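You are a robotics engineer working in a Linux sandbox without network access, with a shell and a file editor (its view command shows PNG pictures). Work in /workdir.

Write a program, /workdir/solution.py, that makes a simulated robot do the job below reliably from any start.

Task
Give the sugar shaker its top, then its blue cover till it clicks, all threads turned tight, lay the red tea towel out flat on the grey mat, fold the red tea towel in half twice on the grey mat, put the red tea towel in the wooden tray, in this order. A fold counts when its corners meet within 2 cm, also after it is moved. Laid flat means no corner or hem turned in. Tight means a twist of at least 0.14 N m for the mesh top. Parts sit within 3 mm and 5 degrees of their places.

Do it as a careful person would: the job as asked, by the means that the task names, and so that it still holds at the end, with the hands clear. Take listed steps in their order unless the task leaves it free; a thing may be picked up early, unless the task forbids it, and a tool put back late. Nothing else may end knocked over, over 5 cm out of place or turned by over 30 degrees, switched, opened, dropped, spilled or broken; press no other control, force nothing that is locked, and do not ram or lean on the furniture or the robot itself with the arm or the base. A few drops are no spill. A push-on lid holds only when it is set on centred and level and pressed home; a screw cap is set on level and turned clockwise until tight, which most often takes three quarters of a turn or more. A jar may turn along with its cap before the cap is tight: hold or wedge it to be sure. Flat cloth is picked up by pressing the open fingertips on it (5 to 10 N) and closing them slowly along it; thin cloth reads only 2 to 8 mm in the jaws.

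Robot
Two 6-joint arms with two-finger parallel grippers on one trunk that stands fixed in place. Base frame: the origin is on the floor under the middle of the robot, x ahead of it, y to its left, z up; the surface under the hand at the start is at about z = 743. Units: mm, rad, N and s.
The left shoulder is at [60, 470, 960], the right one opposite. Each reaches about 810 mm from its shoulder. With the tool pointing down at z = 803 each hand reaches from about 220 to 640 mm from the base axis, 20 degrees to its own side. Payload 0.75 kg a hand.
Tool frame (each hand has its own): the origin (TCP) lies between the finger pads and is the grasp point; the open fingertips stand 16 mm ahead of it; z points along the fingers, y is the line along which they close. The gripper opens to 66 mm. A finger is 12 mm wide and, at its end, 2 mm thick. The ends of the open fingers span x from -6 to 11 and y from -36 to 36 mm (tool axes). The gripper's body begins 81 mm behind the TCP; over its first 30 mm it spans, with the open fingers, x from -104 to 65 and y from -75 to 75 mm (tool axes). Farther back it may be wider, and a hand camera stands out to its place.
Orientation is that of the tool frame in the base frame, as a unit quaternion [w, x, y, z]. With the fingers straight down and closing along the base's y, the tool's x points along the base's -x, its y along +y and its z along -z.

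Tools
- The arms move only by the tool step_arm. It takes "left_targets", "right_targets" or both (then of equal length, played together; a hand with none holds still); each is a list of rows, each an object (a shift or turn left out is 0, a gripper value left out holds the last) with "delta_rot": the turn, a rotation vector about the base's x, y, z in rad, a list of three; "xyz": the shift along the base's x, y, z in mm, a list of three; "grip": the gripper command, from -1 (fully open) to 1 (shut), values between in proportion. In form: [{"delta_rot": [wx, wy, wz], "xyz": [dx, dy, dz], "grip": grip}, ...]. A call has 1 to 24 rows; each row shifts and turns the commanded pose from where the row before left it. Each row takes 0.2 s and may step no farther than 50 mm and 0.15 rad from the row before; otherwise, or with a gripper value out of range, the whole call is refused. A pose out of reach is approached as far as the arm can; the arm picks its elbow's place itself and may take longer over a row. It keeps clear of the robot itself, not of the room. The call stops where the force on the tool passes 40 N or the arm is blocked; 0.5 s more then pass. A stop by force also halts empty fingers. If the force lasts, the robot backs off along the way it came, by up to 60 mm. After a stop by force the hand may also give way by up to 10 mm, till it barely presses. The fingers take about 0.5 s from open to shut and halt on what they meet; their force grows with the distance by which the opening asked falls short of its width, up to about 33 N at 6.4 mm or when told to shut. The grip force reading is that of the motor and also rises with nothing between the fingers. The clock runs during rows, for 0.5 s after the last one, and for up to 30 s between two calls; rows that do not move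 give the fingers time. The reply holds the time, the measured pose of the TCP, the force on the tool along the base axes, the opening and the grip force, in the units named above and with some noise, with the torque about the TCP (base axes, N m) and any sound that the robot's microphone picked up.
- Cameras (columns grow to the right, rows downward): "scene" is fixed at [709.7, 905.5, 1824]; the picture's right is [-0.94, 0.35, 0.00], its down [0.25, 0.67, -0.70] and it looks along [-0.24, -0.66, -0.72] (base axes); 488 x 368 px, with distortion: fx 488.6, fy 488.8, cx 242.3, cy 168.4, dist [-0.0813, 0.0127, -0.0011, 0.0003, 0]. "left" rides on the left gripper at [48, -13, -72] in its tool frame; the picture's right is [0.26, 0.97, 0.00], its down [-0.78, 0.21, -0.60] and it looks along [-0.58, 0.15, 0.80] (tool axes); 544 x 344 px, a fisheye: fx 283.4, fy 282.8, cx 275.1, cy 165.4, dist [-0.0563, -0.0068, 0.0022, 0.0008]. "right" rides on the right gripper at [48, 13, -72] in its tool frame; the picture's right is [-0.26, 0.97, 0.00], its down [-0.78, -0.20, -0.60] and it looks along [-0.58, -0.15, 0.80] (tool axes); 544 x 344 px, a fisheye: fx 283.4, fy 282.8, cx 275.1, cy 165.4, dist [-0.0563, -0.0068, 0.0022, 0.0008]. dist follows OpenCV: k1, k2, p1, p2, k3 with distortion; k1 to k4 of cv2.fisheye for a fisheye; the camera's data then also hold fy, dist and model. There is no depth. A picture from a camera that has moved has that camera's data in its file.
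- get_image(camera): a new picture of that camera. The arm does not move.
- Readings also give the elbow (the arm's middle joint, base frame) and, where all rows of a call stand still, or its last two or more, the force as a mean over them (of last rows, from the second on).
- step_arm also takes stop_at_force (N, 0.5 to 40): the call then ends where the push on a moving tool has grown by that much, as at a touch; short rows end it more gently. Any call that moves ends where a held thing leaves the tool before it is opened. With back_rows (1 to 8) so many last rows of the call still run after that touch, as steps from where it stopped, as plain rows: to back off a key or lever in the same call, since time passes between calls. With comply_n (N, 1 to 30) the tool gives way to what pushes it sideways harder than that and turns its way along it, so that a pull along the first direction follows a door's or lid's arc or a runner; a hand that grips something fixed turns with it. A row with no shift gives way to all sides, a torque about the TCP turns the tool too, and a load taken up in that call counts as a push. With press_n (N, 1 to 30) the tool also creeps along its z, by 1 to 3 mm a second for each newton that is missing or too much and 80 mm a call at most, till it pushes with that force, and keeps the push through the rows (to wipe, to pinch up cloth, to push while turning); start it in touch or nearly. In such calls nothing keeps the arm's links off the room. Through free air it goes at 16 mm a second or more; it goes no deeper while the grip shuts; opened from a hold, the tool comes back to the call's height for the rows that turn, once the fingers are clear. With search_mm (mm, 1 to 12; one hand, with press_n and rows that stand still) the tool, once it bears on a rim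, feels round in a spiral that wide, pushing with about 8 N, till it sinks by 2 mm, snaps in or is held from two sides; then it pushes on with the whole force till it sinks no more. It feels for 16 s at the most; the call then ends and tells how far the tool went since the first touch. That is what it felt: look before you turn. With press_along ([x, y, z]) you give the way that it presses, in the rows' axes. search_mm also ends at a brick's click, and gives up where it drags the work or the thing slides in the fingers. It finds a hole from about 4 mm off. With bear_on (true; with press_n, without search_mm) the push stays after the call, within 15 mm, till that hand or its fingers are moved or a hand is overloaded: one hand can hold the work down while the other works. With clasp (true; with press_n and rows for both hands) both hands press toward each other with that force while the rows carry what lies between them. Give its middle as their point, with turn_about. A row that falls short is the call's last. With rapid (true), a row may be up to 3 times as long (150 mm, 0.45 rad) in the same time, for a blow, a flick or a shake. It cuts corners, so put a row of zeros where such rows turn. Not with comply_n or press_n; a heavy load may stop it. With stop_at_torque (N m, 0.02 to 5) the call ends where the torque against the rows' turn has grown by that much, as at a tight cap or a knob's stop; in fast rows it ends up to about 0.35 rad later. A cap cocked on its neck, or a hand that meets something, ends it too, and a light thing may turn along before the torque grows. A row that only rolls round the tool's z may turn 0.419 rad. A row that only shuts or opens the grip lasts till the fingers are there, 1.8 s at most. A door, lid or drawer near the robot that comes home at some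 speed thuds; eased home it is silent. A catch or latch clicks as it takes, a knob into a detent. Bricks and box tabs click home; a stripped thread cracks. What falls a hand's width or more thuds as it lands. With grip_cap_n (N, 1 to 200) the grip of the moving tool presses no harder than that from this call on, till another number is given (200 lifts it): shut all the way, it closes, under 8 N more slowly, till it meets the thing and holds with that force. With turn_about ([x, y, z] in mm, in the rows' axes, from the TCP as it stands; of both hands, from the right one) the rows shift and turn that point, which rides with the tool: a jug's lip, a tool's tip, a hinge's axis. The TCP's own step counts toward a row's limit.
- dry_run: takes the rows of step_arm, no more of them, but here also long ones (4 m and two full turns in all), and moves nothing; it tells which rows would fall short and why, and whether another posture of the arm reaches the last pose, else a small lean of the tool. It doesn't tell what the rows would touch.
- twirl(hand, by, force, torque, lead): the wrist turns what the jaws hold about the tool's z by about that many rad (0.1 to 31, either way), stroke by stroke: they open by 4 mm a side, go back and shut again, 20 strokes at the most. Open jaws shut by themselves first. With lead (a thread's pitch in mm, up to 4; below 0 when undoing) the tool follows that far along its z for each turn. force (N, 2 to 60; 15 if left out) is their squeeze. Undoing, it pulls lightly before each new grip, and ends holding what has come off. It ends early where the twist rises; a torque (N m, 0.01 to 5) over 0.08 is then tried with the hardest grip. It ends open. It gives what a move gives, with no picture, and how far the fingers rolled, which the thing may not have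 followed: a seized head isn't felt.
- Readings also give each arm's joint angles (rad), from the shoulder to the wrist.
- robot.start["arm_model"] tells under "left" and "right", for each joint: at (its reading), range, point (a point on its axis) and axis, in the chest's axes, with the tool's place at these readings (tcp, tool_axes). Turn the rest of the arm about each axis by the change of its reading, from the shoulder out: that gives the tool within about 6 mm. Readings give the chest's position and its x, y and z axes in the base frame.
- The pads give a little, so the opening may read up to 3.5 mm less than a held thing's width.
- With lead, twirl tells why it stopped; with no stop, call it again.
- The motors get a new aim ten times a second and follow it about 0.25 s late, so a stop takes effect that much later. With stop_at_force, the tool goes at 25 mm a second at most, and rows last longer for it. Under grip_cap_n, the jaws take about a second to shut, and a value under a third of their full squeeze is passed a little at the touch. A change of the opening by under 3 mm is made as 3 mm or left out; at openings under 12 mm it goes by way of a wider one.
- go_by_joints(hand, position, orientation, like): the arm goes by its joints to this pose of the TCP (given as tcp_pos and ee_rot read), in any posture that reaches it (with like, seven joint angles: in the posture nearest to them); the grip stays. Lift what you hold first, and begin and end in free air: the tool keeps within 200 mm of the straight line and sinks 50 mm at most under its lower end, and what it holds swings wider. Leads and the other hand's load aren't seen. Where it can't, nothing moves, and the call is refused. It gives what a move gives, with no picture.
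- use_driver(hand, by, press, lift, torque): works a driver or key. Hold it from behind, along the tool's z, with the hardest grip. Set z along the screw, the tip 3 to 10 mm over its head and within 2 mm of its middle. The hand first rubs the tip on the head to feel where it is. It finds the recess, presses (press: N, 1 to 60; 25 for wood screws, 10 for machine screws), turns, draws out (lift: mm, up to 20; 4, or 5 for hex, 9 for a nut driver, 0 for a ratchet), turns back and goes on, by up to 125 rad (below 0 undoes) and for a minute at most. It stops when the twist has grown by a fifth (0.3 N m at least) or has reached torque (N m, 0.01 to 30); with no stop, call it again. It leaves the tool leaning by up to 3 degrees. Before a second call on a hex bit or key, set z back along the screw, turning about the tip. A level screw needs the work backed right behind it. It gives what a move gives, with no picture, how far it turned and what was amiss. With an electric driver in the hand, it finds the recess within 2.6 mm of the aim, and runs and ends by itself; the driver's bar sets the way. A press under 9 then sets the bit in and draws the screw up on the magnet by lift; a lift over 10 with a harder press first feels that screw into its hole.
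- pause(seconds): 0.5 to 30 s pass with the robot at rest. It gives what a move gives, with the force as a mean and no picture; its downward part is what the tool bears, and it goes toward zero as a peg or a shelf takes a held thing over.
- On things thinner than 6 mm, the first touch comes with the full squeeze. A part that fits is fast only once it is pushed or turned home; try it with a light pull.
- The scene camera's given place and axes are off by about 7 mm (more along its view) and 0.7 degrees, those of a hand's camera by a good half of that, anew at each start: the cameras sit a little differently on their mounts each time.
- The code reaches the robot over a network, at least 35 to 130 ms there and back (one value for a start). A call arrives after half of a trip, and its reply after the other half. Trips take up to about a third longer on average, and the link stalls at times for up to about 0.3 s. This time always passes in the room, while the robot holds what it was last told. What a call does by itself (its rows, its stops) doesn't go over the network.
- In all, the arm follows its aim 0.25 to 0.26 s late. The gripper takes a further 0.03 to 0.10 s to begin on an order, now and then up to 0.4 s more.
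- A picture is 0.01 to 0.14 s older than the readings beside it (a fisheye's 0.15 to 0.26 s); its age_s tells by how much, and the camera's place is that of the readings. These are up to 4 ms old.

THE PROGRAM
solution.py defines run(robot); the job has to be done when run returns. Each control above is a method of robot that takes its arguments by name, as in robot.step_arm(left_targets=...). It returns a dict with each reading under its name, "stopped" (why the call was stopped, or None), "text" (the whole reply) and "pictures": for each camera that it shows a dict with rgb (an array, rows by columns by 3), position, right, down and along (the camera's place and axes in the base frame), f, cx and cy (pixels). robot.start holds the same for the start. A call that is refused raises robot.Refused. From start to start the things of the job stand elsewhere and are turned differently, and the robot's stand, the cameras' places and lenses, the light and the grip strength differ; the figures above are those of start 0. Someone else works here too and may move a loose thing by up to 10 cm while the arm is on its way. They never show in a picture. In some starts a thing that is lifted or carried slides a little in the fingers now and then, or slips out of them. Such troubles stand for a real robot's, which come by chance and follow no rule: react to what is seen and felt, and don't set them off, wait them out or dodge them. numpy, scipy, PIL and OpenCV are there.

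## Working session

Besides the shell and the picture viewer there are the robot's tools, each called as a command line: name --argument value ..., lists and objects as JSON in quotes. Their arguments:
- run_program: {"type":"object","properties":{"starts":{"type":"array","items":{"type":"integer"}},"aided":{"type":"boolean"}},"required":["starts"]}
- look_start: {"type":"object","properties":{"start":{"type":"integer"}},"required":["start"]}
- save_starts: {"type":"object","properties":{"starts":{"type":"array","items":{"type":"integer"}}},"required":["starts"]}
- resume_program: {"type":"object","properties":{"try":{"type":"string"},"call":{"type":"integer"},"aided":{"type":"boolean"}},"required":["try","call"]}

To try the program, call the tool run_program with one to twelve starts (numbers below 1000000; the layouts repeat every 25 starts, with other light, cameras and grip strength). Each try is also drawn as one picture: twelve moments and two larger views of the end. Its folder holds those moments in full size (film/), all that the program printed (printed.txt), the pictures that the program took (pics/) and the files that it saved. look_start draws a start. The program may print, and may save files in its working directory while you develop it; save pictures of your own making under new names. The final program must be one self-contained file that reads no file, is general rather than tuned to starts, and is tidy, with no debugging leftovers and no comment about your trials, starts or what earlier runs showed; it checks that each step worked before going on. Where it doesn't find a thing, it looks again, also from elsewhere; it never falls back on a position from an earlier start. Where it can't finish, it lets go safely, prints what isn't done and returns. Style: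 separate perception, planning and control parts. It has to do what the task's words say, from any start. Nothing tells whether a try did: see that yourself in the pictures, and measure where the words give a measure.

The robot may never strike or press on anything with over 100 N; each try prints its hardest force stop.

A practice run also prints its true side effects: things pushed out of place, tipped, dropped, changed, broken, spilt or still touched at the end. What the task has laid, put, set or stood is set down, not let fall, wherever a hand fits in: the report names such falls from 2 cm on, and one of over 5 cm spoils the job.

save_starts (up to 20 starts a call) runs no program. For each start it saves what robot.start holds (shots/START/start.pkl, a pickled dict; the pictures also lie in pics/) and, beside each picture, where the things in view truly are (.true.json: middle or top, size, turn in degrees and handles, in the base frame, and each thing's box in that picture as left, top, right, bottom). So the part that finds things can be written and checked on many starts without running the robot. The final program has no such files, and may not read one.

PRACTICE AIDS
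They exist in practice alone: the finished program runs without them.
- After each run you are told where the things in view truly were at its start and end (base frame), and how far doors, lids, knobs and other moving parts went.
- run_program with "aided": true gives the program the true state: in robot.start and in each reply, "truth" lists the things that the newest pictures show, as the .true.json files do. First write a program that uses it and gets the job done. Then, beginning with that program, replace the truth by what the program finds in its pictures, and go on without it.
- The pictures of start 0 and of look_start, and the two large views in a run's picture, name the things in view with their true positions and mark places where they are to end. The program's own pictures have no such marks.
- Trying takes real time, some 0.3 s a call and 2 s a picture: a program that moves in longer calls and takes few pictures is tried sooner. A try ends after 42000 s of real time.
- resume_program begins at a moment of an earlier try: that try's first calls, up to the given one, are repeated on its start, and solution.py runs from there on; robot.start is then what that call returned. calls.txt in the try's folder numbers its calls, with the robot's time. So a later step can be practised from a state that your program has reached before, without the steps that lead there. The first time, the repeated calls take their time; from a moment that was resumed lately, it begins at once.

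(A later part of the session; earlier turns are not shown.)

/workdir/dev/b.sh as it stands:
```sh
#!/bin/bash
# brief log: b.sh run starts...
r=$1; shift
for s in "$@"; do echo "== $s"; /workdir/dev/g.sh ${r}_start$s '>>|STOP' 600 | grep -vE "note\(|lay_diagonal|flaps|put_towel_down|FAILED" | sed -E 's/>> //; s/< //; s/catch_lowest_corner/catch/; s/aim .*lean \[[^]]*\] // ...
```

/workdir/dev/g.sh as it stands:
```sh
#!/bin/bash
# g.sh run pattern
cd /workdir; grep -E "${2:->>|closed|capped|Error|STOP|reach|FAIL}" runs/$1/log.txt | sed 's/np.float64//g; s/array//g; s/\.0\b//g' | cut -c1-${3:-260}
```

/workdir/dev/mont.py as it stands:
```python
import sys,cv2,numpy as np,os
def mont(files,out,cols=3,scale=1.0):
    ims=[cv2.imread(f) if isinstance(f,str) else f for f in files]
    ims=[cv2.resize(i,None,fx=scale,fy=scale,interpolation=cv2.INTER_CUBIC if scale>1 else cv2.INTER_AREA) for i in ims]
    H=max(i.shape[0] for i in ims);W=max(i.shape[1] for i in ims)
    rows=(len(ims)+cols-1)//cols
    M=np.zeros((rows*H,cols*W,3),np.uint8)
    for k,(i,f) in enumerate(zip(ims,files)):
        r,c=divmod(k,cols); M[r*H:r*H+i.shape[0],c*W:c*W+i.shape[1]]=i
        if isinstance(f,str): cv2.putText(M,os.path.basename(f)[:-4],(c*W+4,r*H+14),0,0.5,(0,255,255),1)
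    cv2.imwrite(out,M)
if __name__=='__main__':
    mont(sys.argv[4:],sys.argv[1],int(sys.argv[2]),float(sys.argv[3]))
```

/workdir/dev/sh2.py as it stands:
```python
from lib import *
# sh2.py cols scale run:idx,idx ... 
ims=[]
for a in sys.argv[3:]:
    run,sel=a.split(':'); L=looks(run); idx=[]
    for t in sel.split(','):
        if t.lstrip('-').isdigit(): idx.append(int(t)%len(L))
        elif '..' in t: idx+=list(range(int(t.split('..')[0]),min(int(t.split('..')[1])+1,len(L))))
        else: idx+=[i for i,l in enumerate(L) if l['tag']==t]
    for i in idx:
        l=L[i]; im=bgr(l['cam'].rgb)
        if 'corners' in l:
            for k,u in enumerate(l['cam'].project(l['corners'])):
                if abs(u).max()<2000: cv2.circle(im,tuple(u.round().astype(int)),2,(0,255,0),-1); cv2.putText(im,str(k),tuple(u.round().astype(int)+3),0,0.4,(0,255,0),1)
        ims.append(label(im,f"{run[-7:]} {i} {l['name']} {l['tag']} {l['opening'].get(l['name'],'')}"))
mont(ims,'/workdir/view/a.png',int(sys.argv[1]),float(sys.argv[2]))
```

run_program --starts '[2,5,9,12,13,15,16,17,19,21,22,24]' --aided true

```text
start 2: the program ran to its end; ended at 520 s after 327 calls; force stops 0; side effects: red towel is still touched; picture: runs/057_start2/film.png
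truly, at the start (base frame, mm): shaker can middle [715.0, -313.0, 781.0], turned -80.0 degrees; mesh top middle [632.0, -450.0, 750.0], turned -73.0 degrees; blue cover middle [704.0, 202.0, 746.0], turned -128.0 degrees; red tea towel middle [428.0, 341.0, 762.0], its own corners [[390.0, 315.0, 742.0], [424.0, 227.0, 741.0], [496.0, 242.0, 770.0], [512.0, 443.0, 741.0]], 26% lying open; grey mat top [443.0, -60.0, 743.0], turned -90.0 degrees; linen tray top [414.0, -475.0, 745.0], turned -89.0 degrees; wooden tray middle [414.0, -475.0, 752.0], turned -89.0 degrees; tea towel middle [68.0, 948.0, 913.0], its own corners [[-46.0, 781.0, 911.0], [-41.0, 783.0, 913.0], [-42.0, 790.0, 914.0], [-42.0, 794.0, 916.0]], 26% lying open
truly, at the end (base frame, mm): shaker can middle [715.0, -313.0, 781.0], turned -80.0 degrees; mesh top middle [632.0, -450.0, 750.0], turned -73.0 degrees; blue cover middle [704.0, 202.0, 746.0], turned -128.0 degrees; red tea towel middle [337.0, -10.0, 749.0], its own corners [[446.0, -136.0, 744.0], [282.0, -248.0, 744.0], [497.0, 108.0, 744.0], [265.0, 228.0, 748.0]], 57% lying open; grey mat top [443.0, -60.0, 743.0], turned -90.0 degrees; linen tray top [414.0, -475.0, 745.0], turned -89.0 degrees; wooden tray middle [414.0, -475.0, 752.0], turned -89.0 degrees
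EXC KeyboardInterrupt('time')

start 5: the program ran to its end; ended at 315 s after 189 calls; force stops 0; side effects: none; picture: runs/057_start5/film.png
truly, at the start (base frame, mm): shaker can middle [658.0, -365.0, 781.0], turned -97.0 degrees; mesh top middle [626.0, -483.0, 750.0], turned -113.0 degrees; blue cover middle [661.0, 194.0, 746.0], turned -85.0 degrees; red tea towel middle [428.0, 341.0, 762.0], its own corners [[390.0, 316.0, 742.0], [424.0, 228.0, 741.0], [496.0, 242.0, 770.0], [512.0, 443.0, 741.0]], 26% lying open; grey mat top [443.0, -60.0, 743.0], turned -90.0 degrees; linen tray top [414.0, -457.0, 745.0], turned -94.0 degrees; tea towel middle [68.0, 948.0, 913.0], its own corners [[-46.0, 781.0, 911.0], [-41.0, 783.0, 913.0], [-42.0, 790.0, 914.0], [-42.0, 794.0, 916.0]], 26% lying open; wooden tray middle [414.0, -457.0, 752.0], turned -94.0 degrees
truly, at the end (base frame, mm): shaker can middle [658.0, -365.0, 781.0], turned -97.0 degrees; mesh top middle [626.0, -483.0, 750.0], turned -113.0 degrees; blue cover middle [661.0, 194.0, 746.0], turned -85.0 degrees; red tea towel middle [411.0, -460.0, 749.0], its own corners [[316.0, -390.0, 753.0], [311.0, -392.0, 748.0], [320.0, -390.0, 747.0], [321.0, -390.0, 746.0]], 26% lying open; grey mat top [443.0, -60.0, 743.0], turned -90.0 degrees; linen tray top [414.0, -457.0, 745.0], turned -94.0 degrees; wooden tray middle [414.0, -457.0, 752.0], turned -94.0 degrees

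start 9: the program ran to its end; ended at 372 s after 222 calls; force stops 0; side effects: none; picture: runs/057_start9/film.png
truly, at the start (base frame, mm): shaker can middle [617.0, -393.0, 781.0], turned -74.0 degrees; mesh top middle [700.0, -420.0, 750.0], turned -77.0 degrees; blue cover middle [665.0, 281.0, 746.0], turned -110.0 degrees; red tea towel middle [428.0, 341.0, 762.0], its own corners [[390.0, 315.0, 742.0], [424.0, 227.0, 741.0], [496.0, 242.0, 770.0], [512.0, 443.0, 741.0]], 26% lying open; grey mat top [443.0, -60.0, 743.0], turned -90.0 degrees; linen tray top [403.0, -433.0, 745.0], turned -90.0 degrees; wooden tray middle [403.0, -433.0, 752.0], turned -90.0 degrees
truly, at the end (base frame, mm): shaker can middle [617.0, -393.0, 781.0], turned -74.0 degrees; mesh top middle [700.0, -420.0, 750.0], turned -77.0 degrees; blue cover middle [665.0, 281.0, 746.0], turned -110.0 degrees; red tea towel middle [401.0, -447.0, 749.0], its own corners [[296.0, -390.0, 751.0], [293.0, -392.0, 750.0], [299.0, -393.0, 748.0], [298.0, -392.0, 746.0]], 26% lying open; grey mat top [443.0, -60.0, 743.0], turned -90.0 degrees; linen tray top [403.0, -433.0, 745.0], turned -90.0 degrees; wooden tray middle [403.0, -433.0, 752.0], turned -90.0 degrees

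start 12: the program ran to its end; ended at 524 s after 317 calls; force stops 0; side effects: red towel is still touched; picture: runs/057_start12/film.png
truly, at the start (base frame, mm): shaker can middle [699.0, -238.0, 781.0], turned -120.0 degrees; mesh top middle [630.0, -412.0, 750.0], turned -67.0 degrees; blue cover middle [736.0, 317.0, 746.0], turned -56.0 degrees; red tea towel middle [428.0, 441.0, 762.0], its own corners [[390.0, 415.0, 742.0], [424.0, 327.0, 741.0], [496.0, 342.0, 770.0], [512.0, 543.0, 741.0]], 26% lying open; grey mat top [443.0, 40.0, 743.0], turned -90.0 degrees; linen tray top [407.0, -376.0, 745.0], turned -85.0 degrees; tea towel middle [68.0, 1048.0, 913.0], its own corners [[-46.0, 881.0, 911.0], [-41.0, 883.0, 913.0], [-42.0, 890.0, 914.0], [-42.0, 894.0, 916.0]], 26% lying open; wooden tray middle [407.0, -376.0, 752.0], turned -85.0 degrees
truly, at the end (base frame, mm): shaker can middle [699.0, -238.0, 781.0], turned -120.0 degrees; mesh top middle [630.0, -412.0, 750.0], turned -67.0 degrees; blue cover middle [736.0, 317.0, 746.0], turned -56.0 degrees; red tea towel middle [396.0, -11.0, 1055.0], its own corners [[401.0, -70.0, 1073.0], [394.0, -3.0, 1307.0], [474.0, -1.0, 912.0], [345.0, 7.0, 820.0]], 14% lying open; grey mat top [443.0, 40.0, 743.0], turned -90.0 degrees; linen tray top [407.0, -376.0, 745.0], turned -85.0 degrees
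EXC KeyboardInterrupt('time')

start 13: the program ran to its end; ended at 523 s after 317 calls; force stops 1, the hardest at 42 N; side effects: red towel is still touched; picture: runs/057_start13/film.png
truly, at the start (base frame, mm): shaker can middle [654.0, -432.0, 781.0], turned -89.0 degrees; mesh top middle [772.0, -417.0, 750.0], turned -102.0 degrees; blue cover middle [660.0, 257.0, 746.0], turned -61.0 degrees; red tea towel middle [478.0, 291.0, 762.0], its own corners [[440.0, 265.0, 742.0], [474.0, 177.0, 741.0], [546.0, 192.0, 770.0], [562.0, 393.0, 741.0]], 26% lying open; grey mat top [493.0, -110.0, 743.0], turned -90.0 degrees; linen tray top [463.0, -532.0, 745.0], turned -91.0 degrees; wooden tray middle [463.0, -532.0, 752.0], turned -91.0 degrees
truly, at the end (base frame, mm): shaker can middle [654.0, -432.0, 781.0], turned -89.0 degrees; mesh top middle [772.0, -417.0, 750.0], turned -102.0 degrees; blue cover middle [660.0, 257.0, 746.0], turned -61.0 degrees; red tea towel middle [436.0, -37.0, 751.0], its own corners [[497.0, 65.0, 744.0], [494.0, 52.0, 744.0], [529.0, 29.0, 744.0], [514.0, 41.0, 744.0]], 29% lying open; grey mat top [493.0, -110.0, 743.0], turned -90.0 degrees; linen tray top [463.0, -532.0, 745.0], turned -91.0 degrees
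EXC KeyboardInterrupt('time')

start 15: the program ran to its end; ended at 303 s after 184 calls; force stops 0; side effects: none; picture: runs/057_start15/film.png
truly, at the start (base frame, mm): shaker can middle [699.0, -345.0, 781.0], turned -62.0 degrees; mesh top middle [674.0, -456.0, 750.0], turned -102.0 degrees; blue cover middle [594.0, 268.0, 746.0], turned -63.0 degrees; red tea towel middle [428.0, 341.0, 762.0], its own corners [[390.0, 315.0, 742.0], [424.0, 227.0, 741.0], [496.0, 242.0, 770.0], [512.0, 443.0, 741.0]], 26% lying open; grey mat top [443.0, -60.0, 743.0], turned -90.0 degrees; linen tray top [419.0, -444.0, 745.0], turned -93.0 degrees; wooden tray middle [419.0, -444.0, 752.0], turned -93.0 degrees
truly, at the end (base frame, mm): shaker can middle [699.0, -345.0, 781.0], turned -62.0 degrees; mesh top middle [674.0, -456.0, 750.0], turned -102.0 degrees; blue cover middle [594.0, 268.0, 746.0], turned -63.0 degrees; red tea towel middle [416.0, -461.0, 749.0], its own corners [[307.0, -411.0, 749.0], [315.0, -401.0, 751.0], [314.0, -404.0, 746.0], [314.0, -403.0, 747.0]], 26% lying open; grey mat top [443.0, -60.0, 743.0], turned -90.0 degrees; linen tray top [421.0, -445.0, 745.0], turned -92.0 degrees; wooden tray middle [421.0, -445.0, 752.0], turned -92.0 degrees

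start 16: the program ran to its end; ended at 356 s after 214 calls; force stops 0; side effects: none; picture: runs/057_start16/film.png
truly, at the start (base frame, mm): shaker can middle [717.0, -352.0, 781.0], turned -85.0 degrees; mesh top middle [639.0, -351.0, 750.0], turned -95.0 degrees; blue cover middle [575.0, 277.0, 746.0], turned -89.0 degrees; red tea towel middle [428.0, 341.0, 762.0], its own corners [[390.0, 316.0, 742.0], [424.0, 228.0, 741.0], [496.0, 242.0, 770.0], [512.0, 443.0, 741.0]], 26% lying open; grey mat top [443.0, -60.0, 743.0], turned -90.0 degrees; linen tray top [414.0, -444.0, 745.0], turned -85.0 degrees; wooden tray middle [414.0, -444.0, 752.0], turned -85.0 degrees
truly, at the end (base frame, mm): shaker can middle [717.0, -352.0, 781.0], turned -85.0 degrees; mesh top middle [639.0, -351.0, 750.0], turned -95.0 degrees; blue cover middle [575.0, 277.0, 746.0], turned -89.0 degrees; red tea towel middle [415.0, -447.0, 749.0], its own corners [[324.0, -386.0, 750.0], [324.0, -384.0, 753.0], [309.0, -386.0, 746.0], [310.0, -385.0, 747.0]], 26% lying open; grey mat top [443.0, -60.0, 743.0], turned -90.0 degrees; linen tray top [416.0, -445.0, 745.0], turned -85.0 degrees; wooden tray middle [416.0, -445.0, 752.0], turned -85.0 degrees

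start 17: the program ran to its end; ended at 520 s after 297 calls; force stops 0; side effects: red towel is still touched; picture: runs/057_start17/film.png
truly, at the start (base frame, mm): shaker can middle [686.0, -259.0, 781.0], turned -70.0 degrees; mesh top middle [601.0, -469.0, 750.0], turned -103.0 degrees; blue cover middle [678.0, 161.0, 746.0], turned -104.0 degrees; red tea towel middle [428.0, 341.0, 762.0], its own corners [[390.0, 315.0, 742.0], [424.0, 227.0, 741.0], [496.0, 242.0, 770.0], [512.0, 443.0, 741.0]], 26% lying open; grey mat top [443.0, -60.0, 743.0], turned -90.0 degrees; linen tray top [408.0, -430.0, 745.0], turned -90.0 degrees; tea towel middle [68.0, 948.0, 913.0], its own corners [[-46.0, 781.0, 911.0], [-41.0, 783.0, 913.0], [-42.0, 790.0, 914.0], [-42.0, 794.0, 916.0]], 26% lying open; wooden tray middle [408.0, -430.0, 752.0], turned -90.0 degrees
truly, at the end (base frame, mm): shaker can middle [686.0, -259.0, 781.0], turned -70.0 degrees; mesh top middle [601.0, -469.0, 750.0], turned -103.0 degrees; blue cover middle [678.0, 161.0, 746.0], turned -104.0 degrees; red tea towel middle [421.0, -40.0, 745.0], its own corners [[562.0, -244.0, 749.0], [293.0, -246.0, 744.0], [278.0, 164.0, 744.0], [542.0, 146.0, 744.0]], 95% lying open; grey mat top [443.0, -60.0, 743.0], turned -90.0 degrees; linen tray top [408.0, -430.0, 745.0], turned -90.0 degrees; wooden tray middle [408.0, -430.0, 752.0], turned -90.0 degrees
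EXC KeyboardInterrupt('time')

start 19: the program ran to its end; ended at 521 s after 317 calls; force stops 0; side effects: none; picture: runs/057_start19/film.png
truly, at the start (base frame, mm): shaker can middle [636.0, -298.0, 781.0], turned -121.0 degrees; mesh top middle [736.0, -350.0, 750.0], turned -62.0 degrees; blue cover middle [707.0, 240.0, 746.0], turned -79.0 degrees; red tea towel middle [428.0, 441.0, 762.0], its own corners [[390.0, 415.0, 742.0], [424.0, 327.0, 741.0], [496.0, 342.0, 770.0], [512.0, 543.0, 741.0]], 26% lying open; grey mat top [443.0, 40.0, 743.0], turned -90.0 degrees; linen tray top [423.0, -376.0, 745.0], turned -89.0 degrees; wooden tray middle [423.0, -376.0, 752.0], turned -89.0 degrees; tea towel middle [68.0, 1048.0, 913.0], its own corners [[-46.0, 881.0, 911.0], [-41.0, 883.0, 913.0], [-42.0, 890.0, 914.0], [-42.0, 894.0, 916.0]], 26% lying open
truly, at the end (base frame, mm): shaker can middle [636.0, -298.0, 781.0], turned -121.0 degrees; mesh top middle [736.0, -350.0, 750.0], turned -62.0 degrees; blue cover middle [707.0, 240.0, 746.0], turned -79.0 degrees; red tea towel middle [417.0, 15.0, 745.0], its own corners [[545.0, -198.0, 744.0], [271.0, -183.0, 745.0], [279.0, 228.0, 744.0], [547.0, 197.0, 744.0]], 98% lying open; grey mat top [443.0, 40.0, 743.0], turned -90.0 degrees; linen tray top [423.0, -376.0, 745.0], turned -89.0 degrees; wooden tray middle [423.0, -376.0, 752.0], turned -89.0 degrees
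EXC KeyboardInterrupt('time')

start 21: the program ran to its end; ended at 520 s after 309 calls; force stops 0; side effects: red towel is still touched; picture: runs/057_start21/film.png
truly, at the start (base frame, mm): shaker can middle [643.0, -390.0, 781.0], turned -58.0 degrees; mesh top middle [677.0, -487.0, 750.0], turned -103.0 degrees; blue cover middle [694.0, 235.0, 746.0], turned -61.0 degrees; red tea towel middle [428.0, 341.0, 762.0], its own corners [[390.0, 315.0, 742.0], [424.0, 227.0, 741.0], [496.0, 242.0, 770.0], [512.0, 443.0, 741.0]], 26% lying open; grey mat top [443.0, -60.0, 743.0], turned -90.0 degrees; linen tray top [408.0, -450.0, 745.0], turned -99.0 degrees; tea towel middle [68.0, 948.0, 913.0], its own corners [[-46.0, 781.0, 911.0], [-41.0, 783.0, 913.0], [-42.0, 790.0, 914.0], [-42.0, 794.0, 916.0]], 26% lying open; wooden tray middle [408.0, -450.0, 752.0], turned -99.0 degrees
truly, at the end (base frame, mm): shaker can middle [643.0, -390.0, 781.0], turned -58.0 degrees; mesh top middle [677.0, -487.0, 750.0], turned -103.0 degrees; blue cover middle [694.0, 235.0, 746.0], turned -61.0 degrees; red tea towel middle [385.0, -19.0, 1063.0], its own corners [[442.0, -19.0, 932.0], [347.0, 17.0, 830.0], [363.0, 33.0, 1054.0], [378.0, -7.0, 1328.0]], 13% lying open; grey mat top [443.0, -60.0, 743.0], turned -90.0 degrees
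EXC KeyboardInterrupt('time')

start 22: the program ran to its end; ended at 381 s after 232 calls; force stops 0; side effects: none; picture: runs/057_start22/film.png
truly, at the start (base frame, mm): shaker can middle [729.0, -315.0, 781.0], turned -100.0 degrees; mesh top middle [608.0, -394.0, 750.0], turned -77.0 degrees; blue cover middle [681.0, 227.0, 746.0], turned -100.0 degrees; red tea towel middle [428.0, 341.0, 762.0], its own corners [[390.0, 315.0, 742.0], [424.0, 227.0, 741.0], [496.0, 242.0, 770.0], [512.0, 443.0, 741.0]], 26% lying open; grey mat top [443.0, -60.0, 743.0], turned -90.0 degrees; linen tray top [409.0, -454.0, 745.0], turned -86.0 degrees; wooden tray middle [409.0, -454.0, 752.0], turned -86.0 degrees; tea towel middle [68.0, 948.0, 913.0], its own corners [[-46.0, 781.0, 911.0], [-41.0, 783.0, 913.0], [-42.0, 790.0, 914.0], [-42.0, 794.0, 916.0]], 26% lying open
truly, at the end (base frame, mm): shaker can middle [729.0, -315.0, 781.0], turned -100.0 degrees; mesh top middle [608.0, -394.0, 750.0], turned -77.0 degrees; blue cover middle [681.0, 227.0, 746.0], turned -100.0 degrees; red tea towel middle [402.0, -464.0, 749.0], its own corners [[297.0, -414.0, 752.0], [292.0, -415.0, 749.0], [294.0, -417.0, 748.0], [293.0, -417.0, 746.0]], 26% lying open; grey mat top [443.0, -60.0, 743.0], turned -90.0 degrees; linen tray top [411.0, -455.0, 745.0], turned -86.0 degrees; wooden tray middle [411.0, -455.0, 752.0], turned -86.0 degrees

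start 24: the program ran to its end; ended at 522 s after 318 calls; force stops 0; side effects: red towel is still touched; picture: runs/057_start24/film.png
truly, at the start (base frame, mm): shaker can middle [734.0, -231.0, 781.0], turned -65.0 degrees; mesh top middle [631.0, -424.0, 750.0], turned -67.0 degrees; blue cover middle [731.0, 278.0, 746.0], turned -120.0 degrees; red tea towel middle [428.0, 441.0, 762.0], its own corners [[390.0, 415.0, 742.0], [424.0, 327.0, 741.0], [496.0, 342.0, 770.0], [512.0, 543.0, 741.0]], 26% lying open; grey mat top [443.0, 40.0, 743.0], turned -90.0 degrees; linen tray top [415.0, -365.0, 745.0], turned -85.0 degrees; tea towel middle [68.0, 1048.0, 913.0], its own corners [[-46.0, 881.0, 911.0], [-41.0, 883.0, 913.0], [-42.0, 890.0, 914.0], [-42.0, 894.0, 916.0]], 26% lying open; wooden tray middle [415.0, -365.0, 752.0], turned -85.0 degrees
truly, at the end (base frame, mm): shaker can middle [734.0, -231.0, 781.0], turned -65.0 degrees; mesh top middle [631.0, -424.0, 750.0], turned -67.0 degrees; blue cover middle [731.0, 278.0, 746.0], turned -120.0 degrees; red tea towel middle [372.0, -2.0, 749.0], its own corners [[437.0, 93.0, 748.0], [431.0, 89.0, 745.0], [435.0, 62.0, 747.0], [411.0, 34.0, 750.0]], 26% lying open; grey mat top [443.0, 40.0, 743.0], turned -90.0 degrees; linen tray top [415.0, -365.0, 745.0], turned -85.0 degrees
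EXC KeyboardInterrupt('time')
```

```bash
cd /workdir; W=135 dev/b.sh 057 2 5 9 12 13 15 16 17 19 21 22 24 | grep -vE "pinch True|catch span"
```

```text
== 2
117 SURVEY miss 22 dent 24 [3,1,5,4] [[276,275],[373,412]] [278,374,280,414] top 761 open 0.95 spread 487.6
140 SURVEY miss 13 dent 13 [6,2,1,2] [[265,279],[411,399]] [280,413,268,403] top 757 open 0.98 spread 498.2
161 SURVEY miss 13 dent 15 [2,3,2,1] [[270,262],[405,408]] [264,407,273,411] top 757 open 0.96 spread 496.7
184 SURVEY miss 24 dent 20 [0,12,1,4] [[267,284],[377,401]] [251,378,269,402] top 757 open 0.97 spread 496.5
206 SURVEY miss 17 dent 18 [2,11,2,2] [[269,283],[387,403]] [262,390,272,403] top 757 open 0.97 spread 496.5
227 SURVEY miss 21 dent 21 [1,11,3,0] [[261,285],[395,398]] [266,395,261,406] top 761 open 0.97 spread 504.1
248 SURVEY miss 23 dent 15 [2,12,4,0] [[262,285],[374,396]] [268,357,253,405] top 762 open 0.97 spread 470
248 smooth_towel gave up
256 SURVEY miss 35 dent 25 [10,18,70,70] [[220,241],[372,397]] [268,357,253,405] top 762 open 0.97 spread 470
268 pinch False 
== 5
116 SURVEY miss 5 dent 7 [7,2,2,2] [[273,275],[408,412]] [275,410,275,413] top 752 open 1 spread 499.5
116 smooth_towel FLAT
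130 fold_lengthwise STRIP [12,413,5,413] top 765 open 0.49 spread 417
141 pin_end [409.  81. 750.][12,409,5,411] top 763 open 0.5 spread 413
158 SURVEY  [10,4,9,0] [[141,156],[206,205]] [2,10,5,17] top 762 open 0.27 spread 16.6
163 find_tray [ 412. -456.] -4 true [ 411.6 -456.5] -4
173 shovel_corner w3.3 [2,10,5,16] top 770 open 0.25 spread 16
183 find_tray [ 412. -456.] -4 true [ 411.6 -456.5] -4
187 SURVEY  [1,9,0,2] [[212,220],[144,142]] [7,9,1,9] top 763 open 0.26 spread 10.4
187 check_tray DONE
== 9
115 SURVEY miss 11 dent 20 [9,5,2,1] [[272,279],[408,396]] [281,411,276,382] top 760 open 0.97 spread 499.7
125 pinch False 
132 SURVEY miss 27 dent 24 [5,5,2,4] [[270,281],[412,363]] [284,415,272,348] top 761 open 0.94 spread 485
153 SURVEY miss 7 dent 8 [6,3,1,1] [[278,271],[403,406]] [273,408,282,409] top 752 open 0.99 spread 496.5
153 smooth_towel FLAT
166 fold_lengthwise STRIP [3,412,5,414] top 766 open 0.5 spread 414.1
176 pin_end [420.  82. 751.][3,410,4,412] top 764 open 0.5 spread 412.1
192 SURVEY  [6,3,9,0] [[143,154],[211,208]] [3,9,3,10] top 758 open 0.26 spread 10.7
197 find_tray [ 409. -429.] 0 true [ 411.3 -427.9] 0
206 shovel_corner w4.5 [6,6,2,7] top 761 open 0.24 spread 7.8
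216 find_tray [ 409. -429.] 0 true [ 411.3 -427.9] 0
220 SURVEY  [1,3,1,0] [[208,207],[141,144]] [4,6,2,6] top 770 open 0.26 spread 6.4
220 check_tray DONE
== 12
115 SURVEY miss 10 dent 8 [15,7,4,2] [[271,274],[397,411]] [275,412,262,395] top 750 open 0.98 spread 496.2
136 SURVEY miss 19 dent 18 [18,4,6,1] [[253,264],[407,400]] [265,401,251,395] top 764 open 0.95 spread 495.2
157 SURVEY miss 11 dent 9 [16,2,3,1] [[268,281],[402,405]] [282,407,264,397] top 753 open 0.97 spread 498.5
179 SURVEY miss 19 dent 18 [6,2,9,2] [[260,266],[398,397]] [267,398,271,392] top 760 open 0.95 spread 495.3
200 SURVEY miss 21 dent 14 [3,12,2,1] [[259,267],[392,410]] [269,410,257,379] top 761 open 0.95 spread 495.9
221 SURVEY miss 11 dent 11 [7,2,3,1] [[277,268],[405,405]] [270,408,283,406] top 757 open 0.98 spread 503.2
245 SURVEY miss 12 dent 10 [16,5,1,2] [[272,274],[399,407]] [276,408,262,396] top 755 open 0.97 spread 500
245 smooth_towel gave up
253 SURVEY miss 35 dent 27 [12,6,70,12] [[281,267],[391,348]] [276,408,262,396] top 755 open 0.97 spread 500
265 pinch False 
== 13
103 !! the towel slipped out of the fingers
127 pinch False 
127 SURVEY  [14,4,1,46] [[33,178],[190,319]] [189,320,168,27] top 781 open 0.28 spread 319.9
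129 !! the towel lies out of reach
149 pinch False 
149 SURVEY  [8,8,0,21] [[36,185],[179,318]] [193,317,169,37] top 784 open 0.27 spread 317.1
161 pinch False 
239    . STOP (right hand): the force on the tool passed its limit at 42 N (the readings are from after the stop); the commanded pose i
249 SURVEY miss 41 dent 30 [1,6,2,1] [[286,284],[337,409]] [272,410,268,366] top 775 open 0.93 spread 482.9
270 SURVEY miss 8 dent 7 [3,5,1,2] [[267,280],[410,405]] [271,405,282,412] top 755 open 0.98 spread 496.2
291 SURVEY miss 4 dent 9 [2,3,2,2] [[280,277],[406,408]] [284,409,278,407] top 750 open 0.99 spread 498.1
291 smooth_towel FLAT
304 fold_lengthwise STRIP [14,394,7,408] top 766 open 0.49 spread 408.1
315 pin_end [469.  50. 750.][12,393,7,406] top 764 open 0.5 spread 406.1
== 15
113 SURVEY miss 2 dent 6 [2,7,3,2] [[280,277],[410,411]] [277,413,284,411] top 751 open 1 spread 498.6
113 smooth_towel FLAT
126 fold_lengthwise STRIP [4,415,4,416] top 766 open 0.5 spread 416
137 pin_end [414.  83. 750.][3,412,4,413] top 765 open 0.5 spread 413
154 SURVEY  [12,3,12,3] [[144,156],[199,212]] [16,11,4,12] top 766 open 0.26 spread 16.4
159 find_tray [ 418. -441.] -2 true [ 420.1 -440.7] -3
168 shovel_corner w3.5 [16,11,4,12] top 767 open 0.24 spread 16.4
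178 find_tray [ 421. -444.] -2 true [ 422.2 -441.7] -2
182 SURVEY  [1,4,11,7] [[209,210],[141,144]] [13,6,1,11] top 768 open 0.26 spread 13
182 check_tray DONE
== 16
116 SURVEY miss 53 dent 55 [12,13,2,11] [[231,177],[397,410]] [109,412,207,402] top 762 open 0.75 spread 440.9
138 SURVEY miss 6 dent 8 [0,4,9,3] [[278,275],[409,399]] [275,399,280,410] top 757 open 0.97 spread 490.6
138 smooth_towel FLAT
154 fold_lengthwise STRIP [2,414,2,414] top 765 open 0.49 spread 415
165 pin_end [418.  84. 752.][2,412,3,413] top 765 open 0.49 spread 413
184 SURVEY  [4,2,11,2] [[147,149],[203,206]] [7,12,2,3] top 761 open 0.27 spread 11.5
189 find_tray [ 412. -447.] 4 true [ 413.5 -446.6] 5
198 shovel_corner w3.1 [6,12,3,3] top 768 open 0.24 spread 12.2
208 find_tray [ 415. -447.] 4 true [ 415.5 -447.6] 5
212 SURVEY  [5,7,4,4] [[211,206],[139,139]] [4,17,2,14] top 770 open 0.26 spread 16.7
212 check_tray DONE
== 17
84 !! the towel slipped out of the fingers
180 SURVEY miss 9 dent 14 [5,6,4,1] [[270,269],[398,411]] [270,413,272,404] top 756 open 0.95 spread 492.4
203 SURVEY miss 34 dent 22 [2,3,9,4] [[269,276],[410,357]] [278,354,275,415] top 767 open 0.94 spread 487.1
226 SURVEY miss 11 dent 15 [6,9,3,2] [[273,260],[405,407]] [262,408,279,407] top 762 open 0.95 spread 491.8
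248 SURVEY miss 16 dent 12 [17,4,4,1] [[261,272],[399,404]] [272,405,249,397] top 755 open 0.99 spread 494.8
269 SURVEY miss 16 dent 18 [1,2,2,2] [[281,276],[410,388]] [274,393,285,414] top 755 open 0.97 spread 500.4
293 SURVEY miss 16 dent 11 [18,7,2,0] [[272,270],[392,407]] [269,410,265,391] top 758 open 0.95 spread 497.1
== 19
103 pinch False r:w1.8 c0@19
127 SURVEY miss 36 dent 50 [17,109,2,12] [[278,227],[356,410]] [192,413,272,379] top 768 open 0.85 spread 466.7
148 SURVEY miss 12 dent 14 [17,1,4,3] [[275,280],[405,392]] [281,394,268,400] top 754 open 0.97 spread 494.7
170 SURVEY miss 8 dent 6 [20,1,4,1] [[272,275],[402,408]] [277,411,265,397] top 753 open 0.98 spread 496.8
192 SURVEY miss 22 dent 22 [10,1,2,3] [[265,241],[404,401]] [205,403,249,413] top 762 open 0.9 spread 470
213 SURVEY miss 27 dent 30 [10,5,1,3] [[258,230],[395,404]] [200,407,244,411] top 761 open 0.86 spread 472.4
235 SURVEY miss 15 dent 16 [8,2,3,5] [[262,252],[399,403]] [240,403,258,390] top 764 open 0.96 spread 468.8
258 SURVEY miss 11 dent 8 [15,3,2,3] [[284,265],[391,408]] [249,409,269,391] top 759 open 0.99 spread 478.2
258 smooth_towel gave up
266 SURVEY miss 34 dent 26 [19,1,70,4] [[278,263],[398,354]] [249,409,269,391] top 759 open 0.99 spread 478.2
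268 !! the towel lies out of reach
280 SURVEY miss 9 dent 8 [19,3,2,3] [[275,265],[397,408]] [249,409,269,391] top 759 open 0.99 spread 478.2
301 SURVEY miss 11 dent 12 [17,2,2,1] [[275,271],[403,397]] [274,397,268,398] top 754 open 0.98 spread 493.1
== 21
124 SURVEY miss 41 dent 45 [28,12,1,1] [[240,200],[390,411]] [143,414,226,372] top 768 open 0.8 spread 433.3
145 SURVEY miss 22 dent 22 [12,4,6,1] [[270,275],[403,368]] [276,368,271,408] top 768 open 0.95 spread 475.4
151    . STOP (right hand): the held thing left the tool; the commanded pose is now the measured one
167 SURVEY miss 5 dent 7 [4,0,7,1] [[275,276],[412,405]] [278,409,281,412] top 752 open 1 spread 499.8
167 smooth_towel FLAT
180 fold_lengthwise STRIP [5,410,8,415] top 763 open 0.5 spread 415.1
190 pin_end [424.  79. 751.][6,409,6,413] top 763 open 0.5 spread 413.1
206 SURVEY  [5,2,10,1] [[136,147],[207,214]] [9,14,6,5] top 760 open 0.27 spread 13.6
211 find_tray [ 406. -450.] -10 true [ 409.  -448.7] -9
221 shovel_corner w2.3 [8,13,5,6] top 761 open 0.25 spread 13.5
221 !! the fingers did not get the whole corner of the folded towel
== 22
116 SURVEY miss 38 dent 42 [2,9,5,4] [[236,261],[361,409]] [263,363,240,411] top 775 open 0.86 spread 483.2
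137 SURVEY miss 13 dent 20 [1,1,1,1] [[273,262],[410,391]] [262,412,274,392] top 757 open 0.95 spread 489.2
161 SURVEY miss 6 dent 8 [4,1,1,1] [[279,276],[402,407]] [276,404,284,408] top 752 open 0.98 spread 496.5
161 smooth_towel FLAT
170    . STOP (left hand): the held thing left the tool; the commanded pose is now the measured one
177 fold_lengthwise STRIP [5,414,5,414] top 764 open 0.49 spread 416
187 pin_end [422.  81. 751.][5,410,5,411] top 762 open 0.49 spread 413
203 SURVEY  [13,1,9,1] [[143,153],[207,212]] [5,6,4,12] top 759 open 0.26 spread 12.2
208 find_tray [ 412. -453.] 4 true [ 410.8 -453.3] 4
216 shovel_corner w4.4 [5,4,3,11] top 760 open 0.25 spread 11
226 find_tray [ 412. -453.] 4 true [ 412.8 -454.3] 4
230 SURVEY  [3,1,1,3] [[205,217],[148,143]] [6,3,2,8] top 763 open 0.26 spread 7.8
230 check_tray DONE
== 24
107    . STOP (right hand): the held thing left the tool; the commanded pose is now the measured one
117 SURVEY miss 45 dent 55 [8,0,2,3] [[275,236],[352,346]] [236,361,277,284] top 761 open 0.81 spread 415.2
117 smooth_towel gave up
125 SURVEY miss 73 dent 55 [8,41,70,4] [[281,269],[334,288]] [236,361,277,284] top 761 open 0.81 spread 415.2
219 pinch False l:w1.9 c0@20
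247 SURVEY miss 38 dent 31 [0,8,3,1] [[282,283],[333,371]] [280,340,234,348] top 764 open 0.89 spread 430.4
268 SURVEY miss 42 dent 38 [2,15,12,1] [[278,260],[388,334]] [260,292,266,390] top 767 open 0.9 spread 432.3
289 SURVEY miss 4 dent 6 [4,8,1,4] [[279,279],[414,410]] [279,413,279,415] top 750 open 1 spread 505.3
289 smooth_towel FLAT
303 fold_lengthwise STRIP [10,406,7,404] top 805 open 0.47 spread 409.5
314 pin_end [420.  72. 750.][9,402,7,400] top 805 open 0.47 spread 405.7
```

```bash
cd /workdir; for s in 2 12 13 21 24; do W=150 dev/b.sh 057 $s | awk -v s=$s 'NR==1||$1>=(s==13?100:s==21?215:s==24?100:248)' | grep -v "SURVEY miss"; done; grep -h "STOP" runs/057_start13/log.txt | cut -c1-400
```

```text
== 2
248 smooth_towel gave up
268 pinch False 
278 pinch True r:w1.7 c1@3
297 catch span 483 l:w1.2 c3@28 r:w1.4 c1@27
319 catch span 458 l:w1.2 c3@30 r:w1.7 c1@32
== 12
265 pinch False 
275 pinch True l:w2.4 c3@6
304 catch span 437 l:w2.6 c3@30 r:w1.2 c1@3
== 13
102 pinch True l:w1.2 c2@28 r:w2.1 c1@13
103 !! the towel slipped out of the fingers
127 pinch False 
127 SURVEY  [14,4,1,46] [[33,178],[190,319]] [189,320,168,27] top 781 open 0.28 spread 319.9
129 !! the towel lies out of reach
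149 pinch False 
149 SURVEY  [8,8,0,21] [[36,185],[179,318]] [193,317,169,37] top 784 open 0.27 spread 317.1
161 pinch False 
171 pinch True r:w2.7 c2@24
190 catch span 487 l:w1.8 c0@21 r:w2.1 c2@23
212 catch span 492 l:w1.5 c0@19 r:w1.8 c2@23
231 pinch True l:w1.5 c0@22 r:w1.8 c3@19
239    . STOP (right hand): the force on the tool passed its limit at 42 N (the readings are from after the stop); the commanded pose is now the measu
257 pinch True l:w2.4 c1@19 r:w2.1 c2@17
278 pinch True l:w2.1 c0@11 r:w2.4 c3@19
291 smooth_towel FLAT
300 pinch True l:w2.4 c0@123 r:w2.4 c3@122
304 fold_lengthwise STRIP [14,394,7,408] top 766 open 0.49 spread 408.1
315 pin_end [469.  50. 750.][12,393,7,406] top 764 open 0.5 spread 406.1
== 21
221 shovel_corner w2.3 [8,13,5,6] top 761 open 0.25 spread 13.5
221 !! the fingers did not get the whole corner of the folded towel
240 pinch True l:w2 c1@104
259 catch span 340 l:w2 c1@92 r:w2 c3@24
281 catch span 481 l:w1.6 c1@28 r:w1.6 c3@22
== 24
100 pinch True l:w1.9 c2@21 r:w2.4 c1@45
107    . STOP (right hand): the held thing left the tool; the commanded pose is now the measured one
117 smooth_towel gave up
137 pinch True l:w2.4 c0@21
156 catch span 418 l:w2.2 c0@23 r:w1.7 c2@39
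198 catch span 458 l:w1.9 c0@20 r:w1.4 c2@54
219 pinch False l:w1.9 c0@20
231 pinch True l:w1.9 c0@20 r:w1.9 c3@28
255 pinch True l:w2.4 c1@17 r:w2.6 c2@16
276 pinch True l:w2.2 c0@16 r:w2.4 c3@14
289 smooth_towel FLAT
298 pinch True l:w1.9 c1@119 r:w2.4 c3@122
303 fold_lengthwise STRIP [10,406,7,404] top 805 open 0.47 spread 409.5
314 pin_end [420.  72. 750.][9,402,7,400] top 805 open 0.47 spread 405.7
[239 395s]    . step_arm {'press_n': 2.0, 'press_along': [0.0, 0.0, -1.0]} [10, 10] 2.9s l p[592.6, 101.5, 760.7] F[7.3, -4.7, 2.2] M[0.12, 0.13, -0.02] w14.7 g0.1 r p[602.2, -240.4, 760.9] F[8.3, 3.4, 6.8] M[-0.03, 0.28, 0.01] w15.0 g0.1 stops so far: 1, the hardest at 42 N stopped in row 2 (right hand): the force on the tool passed its limit at 42 N (the readings are from after the stop); the co
```

```bash
cd /workdir/dev && cat lib.py | head -60; cat tops.py
```

```text
import glob,os
_src=''.join(open(f).read() for f in sorted(glob.glob('/workdir/src/[0-8]*.py')))
exec(compile(_src,'lib','exec'))
import pickle,json,time,sys
from mont import mont
np.set_printoptions(precision=2,suppress=True,linewidth=200)
def bgr(a): return np.clip(a[...,::-1],0,255).astype(np.uint8).copy()
def looks(run):
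    L=pickle.load(open(f'/workdir/runs/{run}/looks.pkl','rb'))
    for l in L:
        c=Camera.__new__(Camera); c.__dict__.update(l['cam']); c.rgb=c.rgb.astype(np.float32); c.clear=c.clear.astype(np.float32); l['cam']=c
        l['T']={t['name']:t for t in l['truth'] or []}
        if 'red tea towel' in l['T'] and 'grey mat' in l['T']:
            m=l['T']['grey mat']; true=frame(m['top'],turn(np.radians(m['yaw']+90)*UP)); l['to_cal']=mat_frame(l['mat'])@inverse(true)
            l['corners']=carry(l['to_cal'],np.array(l['T']['red tea towel']['own_corners']))
    return L
def label(im,t):
    cv2.putText(im,t,(4,14),0,0.5,(0,0,0),3); cv2.putText(im,t,(4,14),0,0.5,(0,255,255),1); return im
from lib import *
# tops.py cols mm_per_px run:k,k  (k-th survey)
def top(group,step,area=None,z=745):
    m=group[0]['mat']; g=Grid(area or (m[0]-200,m[0]+180,m[1]-260,m[1]+270),step); best=np.zeros(g.xy.shape[:2]); im=np.zeros(g.xy.shape[:2]+(3,))
    for l in group:
        a,v=g.view(l['cam'],z); w=v/length(np.dstack([g.xy,np.full(best.shape,z)])-l['cam'].position)
        im[w>best]=a[w>best]; best=np.maximum(best,w)
    im=bgr(im*1.15)
    if 'corners' in group[-1]:
        for k,u in enumerate(g.cell(group[-1]['corners'])): cv2.circle(im,tuple(u.round().astype(int)),2,(0,255,0),-1); cv2.putText(im,str(k),tuple(u.round().astype(int)+3),0,0.45,(0,255,0),1)
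    return im
def groups(L,tag):
    out=[]; prev=-9
    for i,l in enumerate(L):
        if l['tag']==tag:
            if i==prev+1 and len(out[-1])<4: out[-1].append(l)
            else: out.append([l])
            prev=i
    return out
def runs(pat): return [p.split('/')[-1] for p in sorted(glob.glob('/workdir/runs/'+pat),key=lambda p:int(p.split('start')[-1]))]
if __name__=='__main__':
  ims=[]
  for a in sys.argv[3:]:
    pat,sel,tag=(a.split(':')+['',''])[:3]
    for run in runs(pat):
        G=groups(looks(run),tag or 'survey')
        for k in (map(int,sel.split(',')) if sel else range(len(G))):
            if -len(G)<=k<len(G): ims.append(label(top(G[k],float(sys.argv[2])),f'{run} {tag} {k}'))
  mont(ims,'/workdir/view/a.png',int(sys.argv[1]),1.0)
```

```bash
cd /workdir/dev && python3 tops.py 5 1.4 057_start2:0,1,2,3,4 057_start12:0,1,2,3,4 057_start17:0,1,2,3,4 057_start19:1,2,3,5,6 057_start9:0,1,2 057_start22:1,2
```

```text
(no output)
```

View /workdir/view/a.png

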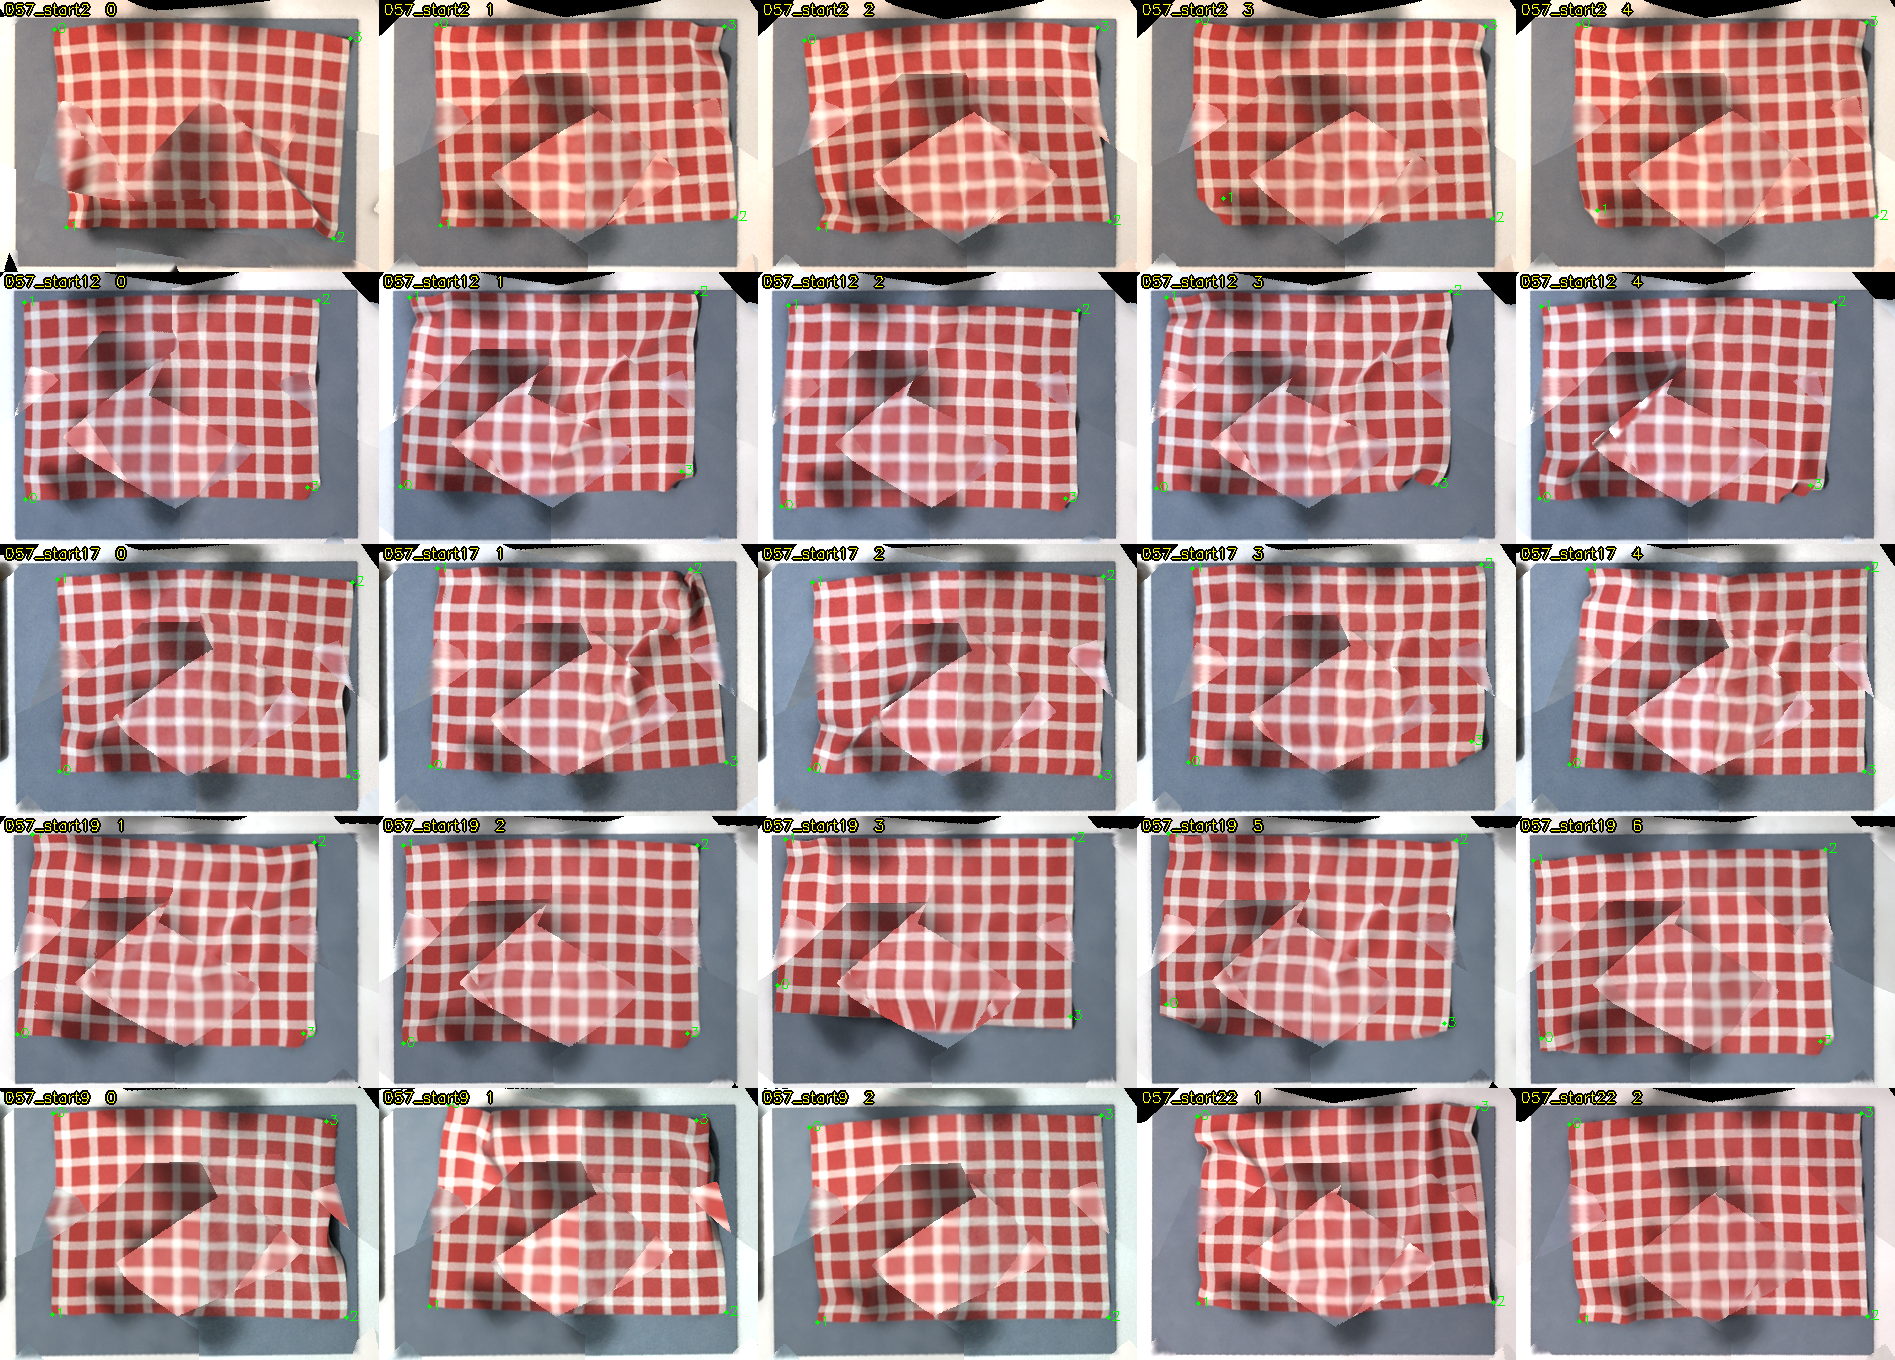

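```bash
cd /workdir && for s in 13 24; do dev/g.sh 057_start$s 'STRIP|pin_end' 230; tail -12 runs/057_start$s/log.txt | grep -v "^  " | cut -c1-200; grep -E "^\[3(1[5-9]|2)" runs/057_start$s/log.txt | cut -c1-170; done; cd dev; python3 sh2.py 3 1.0 057_start13:strip,pin_end,pin 057_start24:strip,pin_end,pin 057_start21:shovel 057_start16:shovel 057_start22:shovel
```

```text
[304 502s] >> < fold_lengthwise STRIP TRUE [[494, 64, 744], [492, 51, 748], [489, -342, 744], [491, -343, 751]] [14, 394, 7, 408] top 766 open 0.49 spread 408.1
[308 507s] look 65 left pin_end can [654, -432, 781] y-89 t0 | top [772, -417, 750] y-102 t0 | cover [660, 257, 746] y-61 t0 | towel own [[495, 66, 745], [492, 54, 748], [492, -340, 744], [494, -341, 751]] top 764 open 0.5
[315 516s] >> < pin_end [469.  50. 750.]TRUE [[496, 62, 744], [494, 50, 744], [489, -342, 744], [491, -343, 751]] [12, 393, 7, 406] top 764 open 0.5 spread 406.1
KeyboardInterrupt: time

[32 40s]    . step_arm  [6] 3.4s l p[494.8, 304.8, 811.7] F[-6.0, 1.6, 1.3] M[0.03, 0.24, 0.05] w44.1 g0.1 
[315 516s] look 66 left pin can [654, -432, 781] y-89 t0 | top [772, -417, 750] y-102 t0 | cover [660, 257, 746] y-61 t0 | towel own [[496, 65, 744], [494, 53, 744], [492
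[315 516s] >> < pin_end [469.  50. 750.]TRUE [[496, 62, 744], [494, 50, 744], [489, -342, 744], [491, -343, 751]] [12, 393, 7, 406] top 764.0 open 0.5 spread 406.1
[316 519s]    . step_arm  [16] 16.9s r p[458.2, -191.5, 886.9] F[1.2, 0.4, 2.3] M[-0.11, 0.02, -0.12] w2.4 g27.4 stops so far: 1, the hardest at 42 N 
[317 523s]    . step_arm  [16] 18.3s r p[402.9, 49.7, 802.6] F[-5.1, -8.9, 1.8] M[-0.23, 0.0, -0.06] w2.4 g27.1 stops so far: 1, the hardest at 42 N 
[317 523s] Traceback (most recent call last):
[303 496s] >> < fold_lengthwise STRIP TRUE [[446, 88, 749], [438, 85, 744], [428, -320, 746], [433, -315, 747]] [10, 406, 7, 404] top 805 open 0.47 spread 409.5
[307 502s] look 67 left pin_end can [734, -231, 781] y-65 t0 | top [631, -424, 750] y-67 t0 | cover [731, 278, 746] y-120 t0 | towel own [[446, 83, 748], [438, 80, 744], [426, -326, 746], [431, -321, 748]] top 805 open 0.48
[314 510s] >> < pin_end [420.  72. 750.]TRUE [[449, 84, 748], [441, 81, 744], [428, -320, 746], [433, -315, 748]] [9, 402, 7, 400] top 805 open 0.47 spread 405.7
KeyboardInterrupt: time

[32 40s]    . step_arm  [5] 2.2s l p[443.5, 452.5, 811.0] F[-6.1, -0.1, 1.9] M[0.02, 0.16, -0.03] w43.9 g0.0 
[315 514s]    . step_arm  [14] 15.1s r p[417.6, -176.5, 887.9] F[0.5, 2.1, 3.0] M[-0.06, 0.04, -0.16] w2.4 g33.2 
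[316 518s]    . step_arm  [16] 17.7s r p[357.6, 65.6, 800.5] F[-2.5, -6.4, 1.8] M[-0.13, 0.0, -0.12] w2.4 g32.7 
[317 519s]    . step_arm  [5] 6.2s l p[434.4, 142.2, 825.1] F[7.2, -3.8, -3.8] M[-0.02, -0.07, 0.17] w0.0 g24.3 
[318 522s]    . step_arm  [9] 11.2s r p[312.7, 92.4, 765.8] F[0.0, -1.6, 2.7] M[-0.13, -0.07, -0.09] w2.4 g33.3 
[318 522s] Traceback (most recent call last):
```

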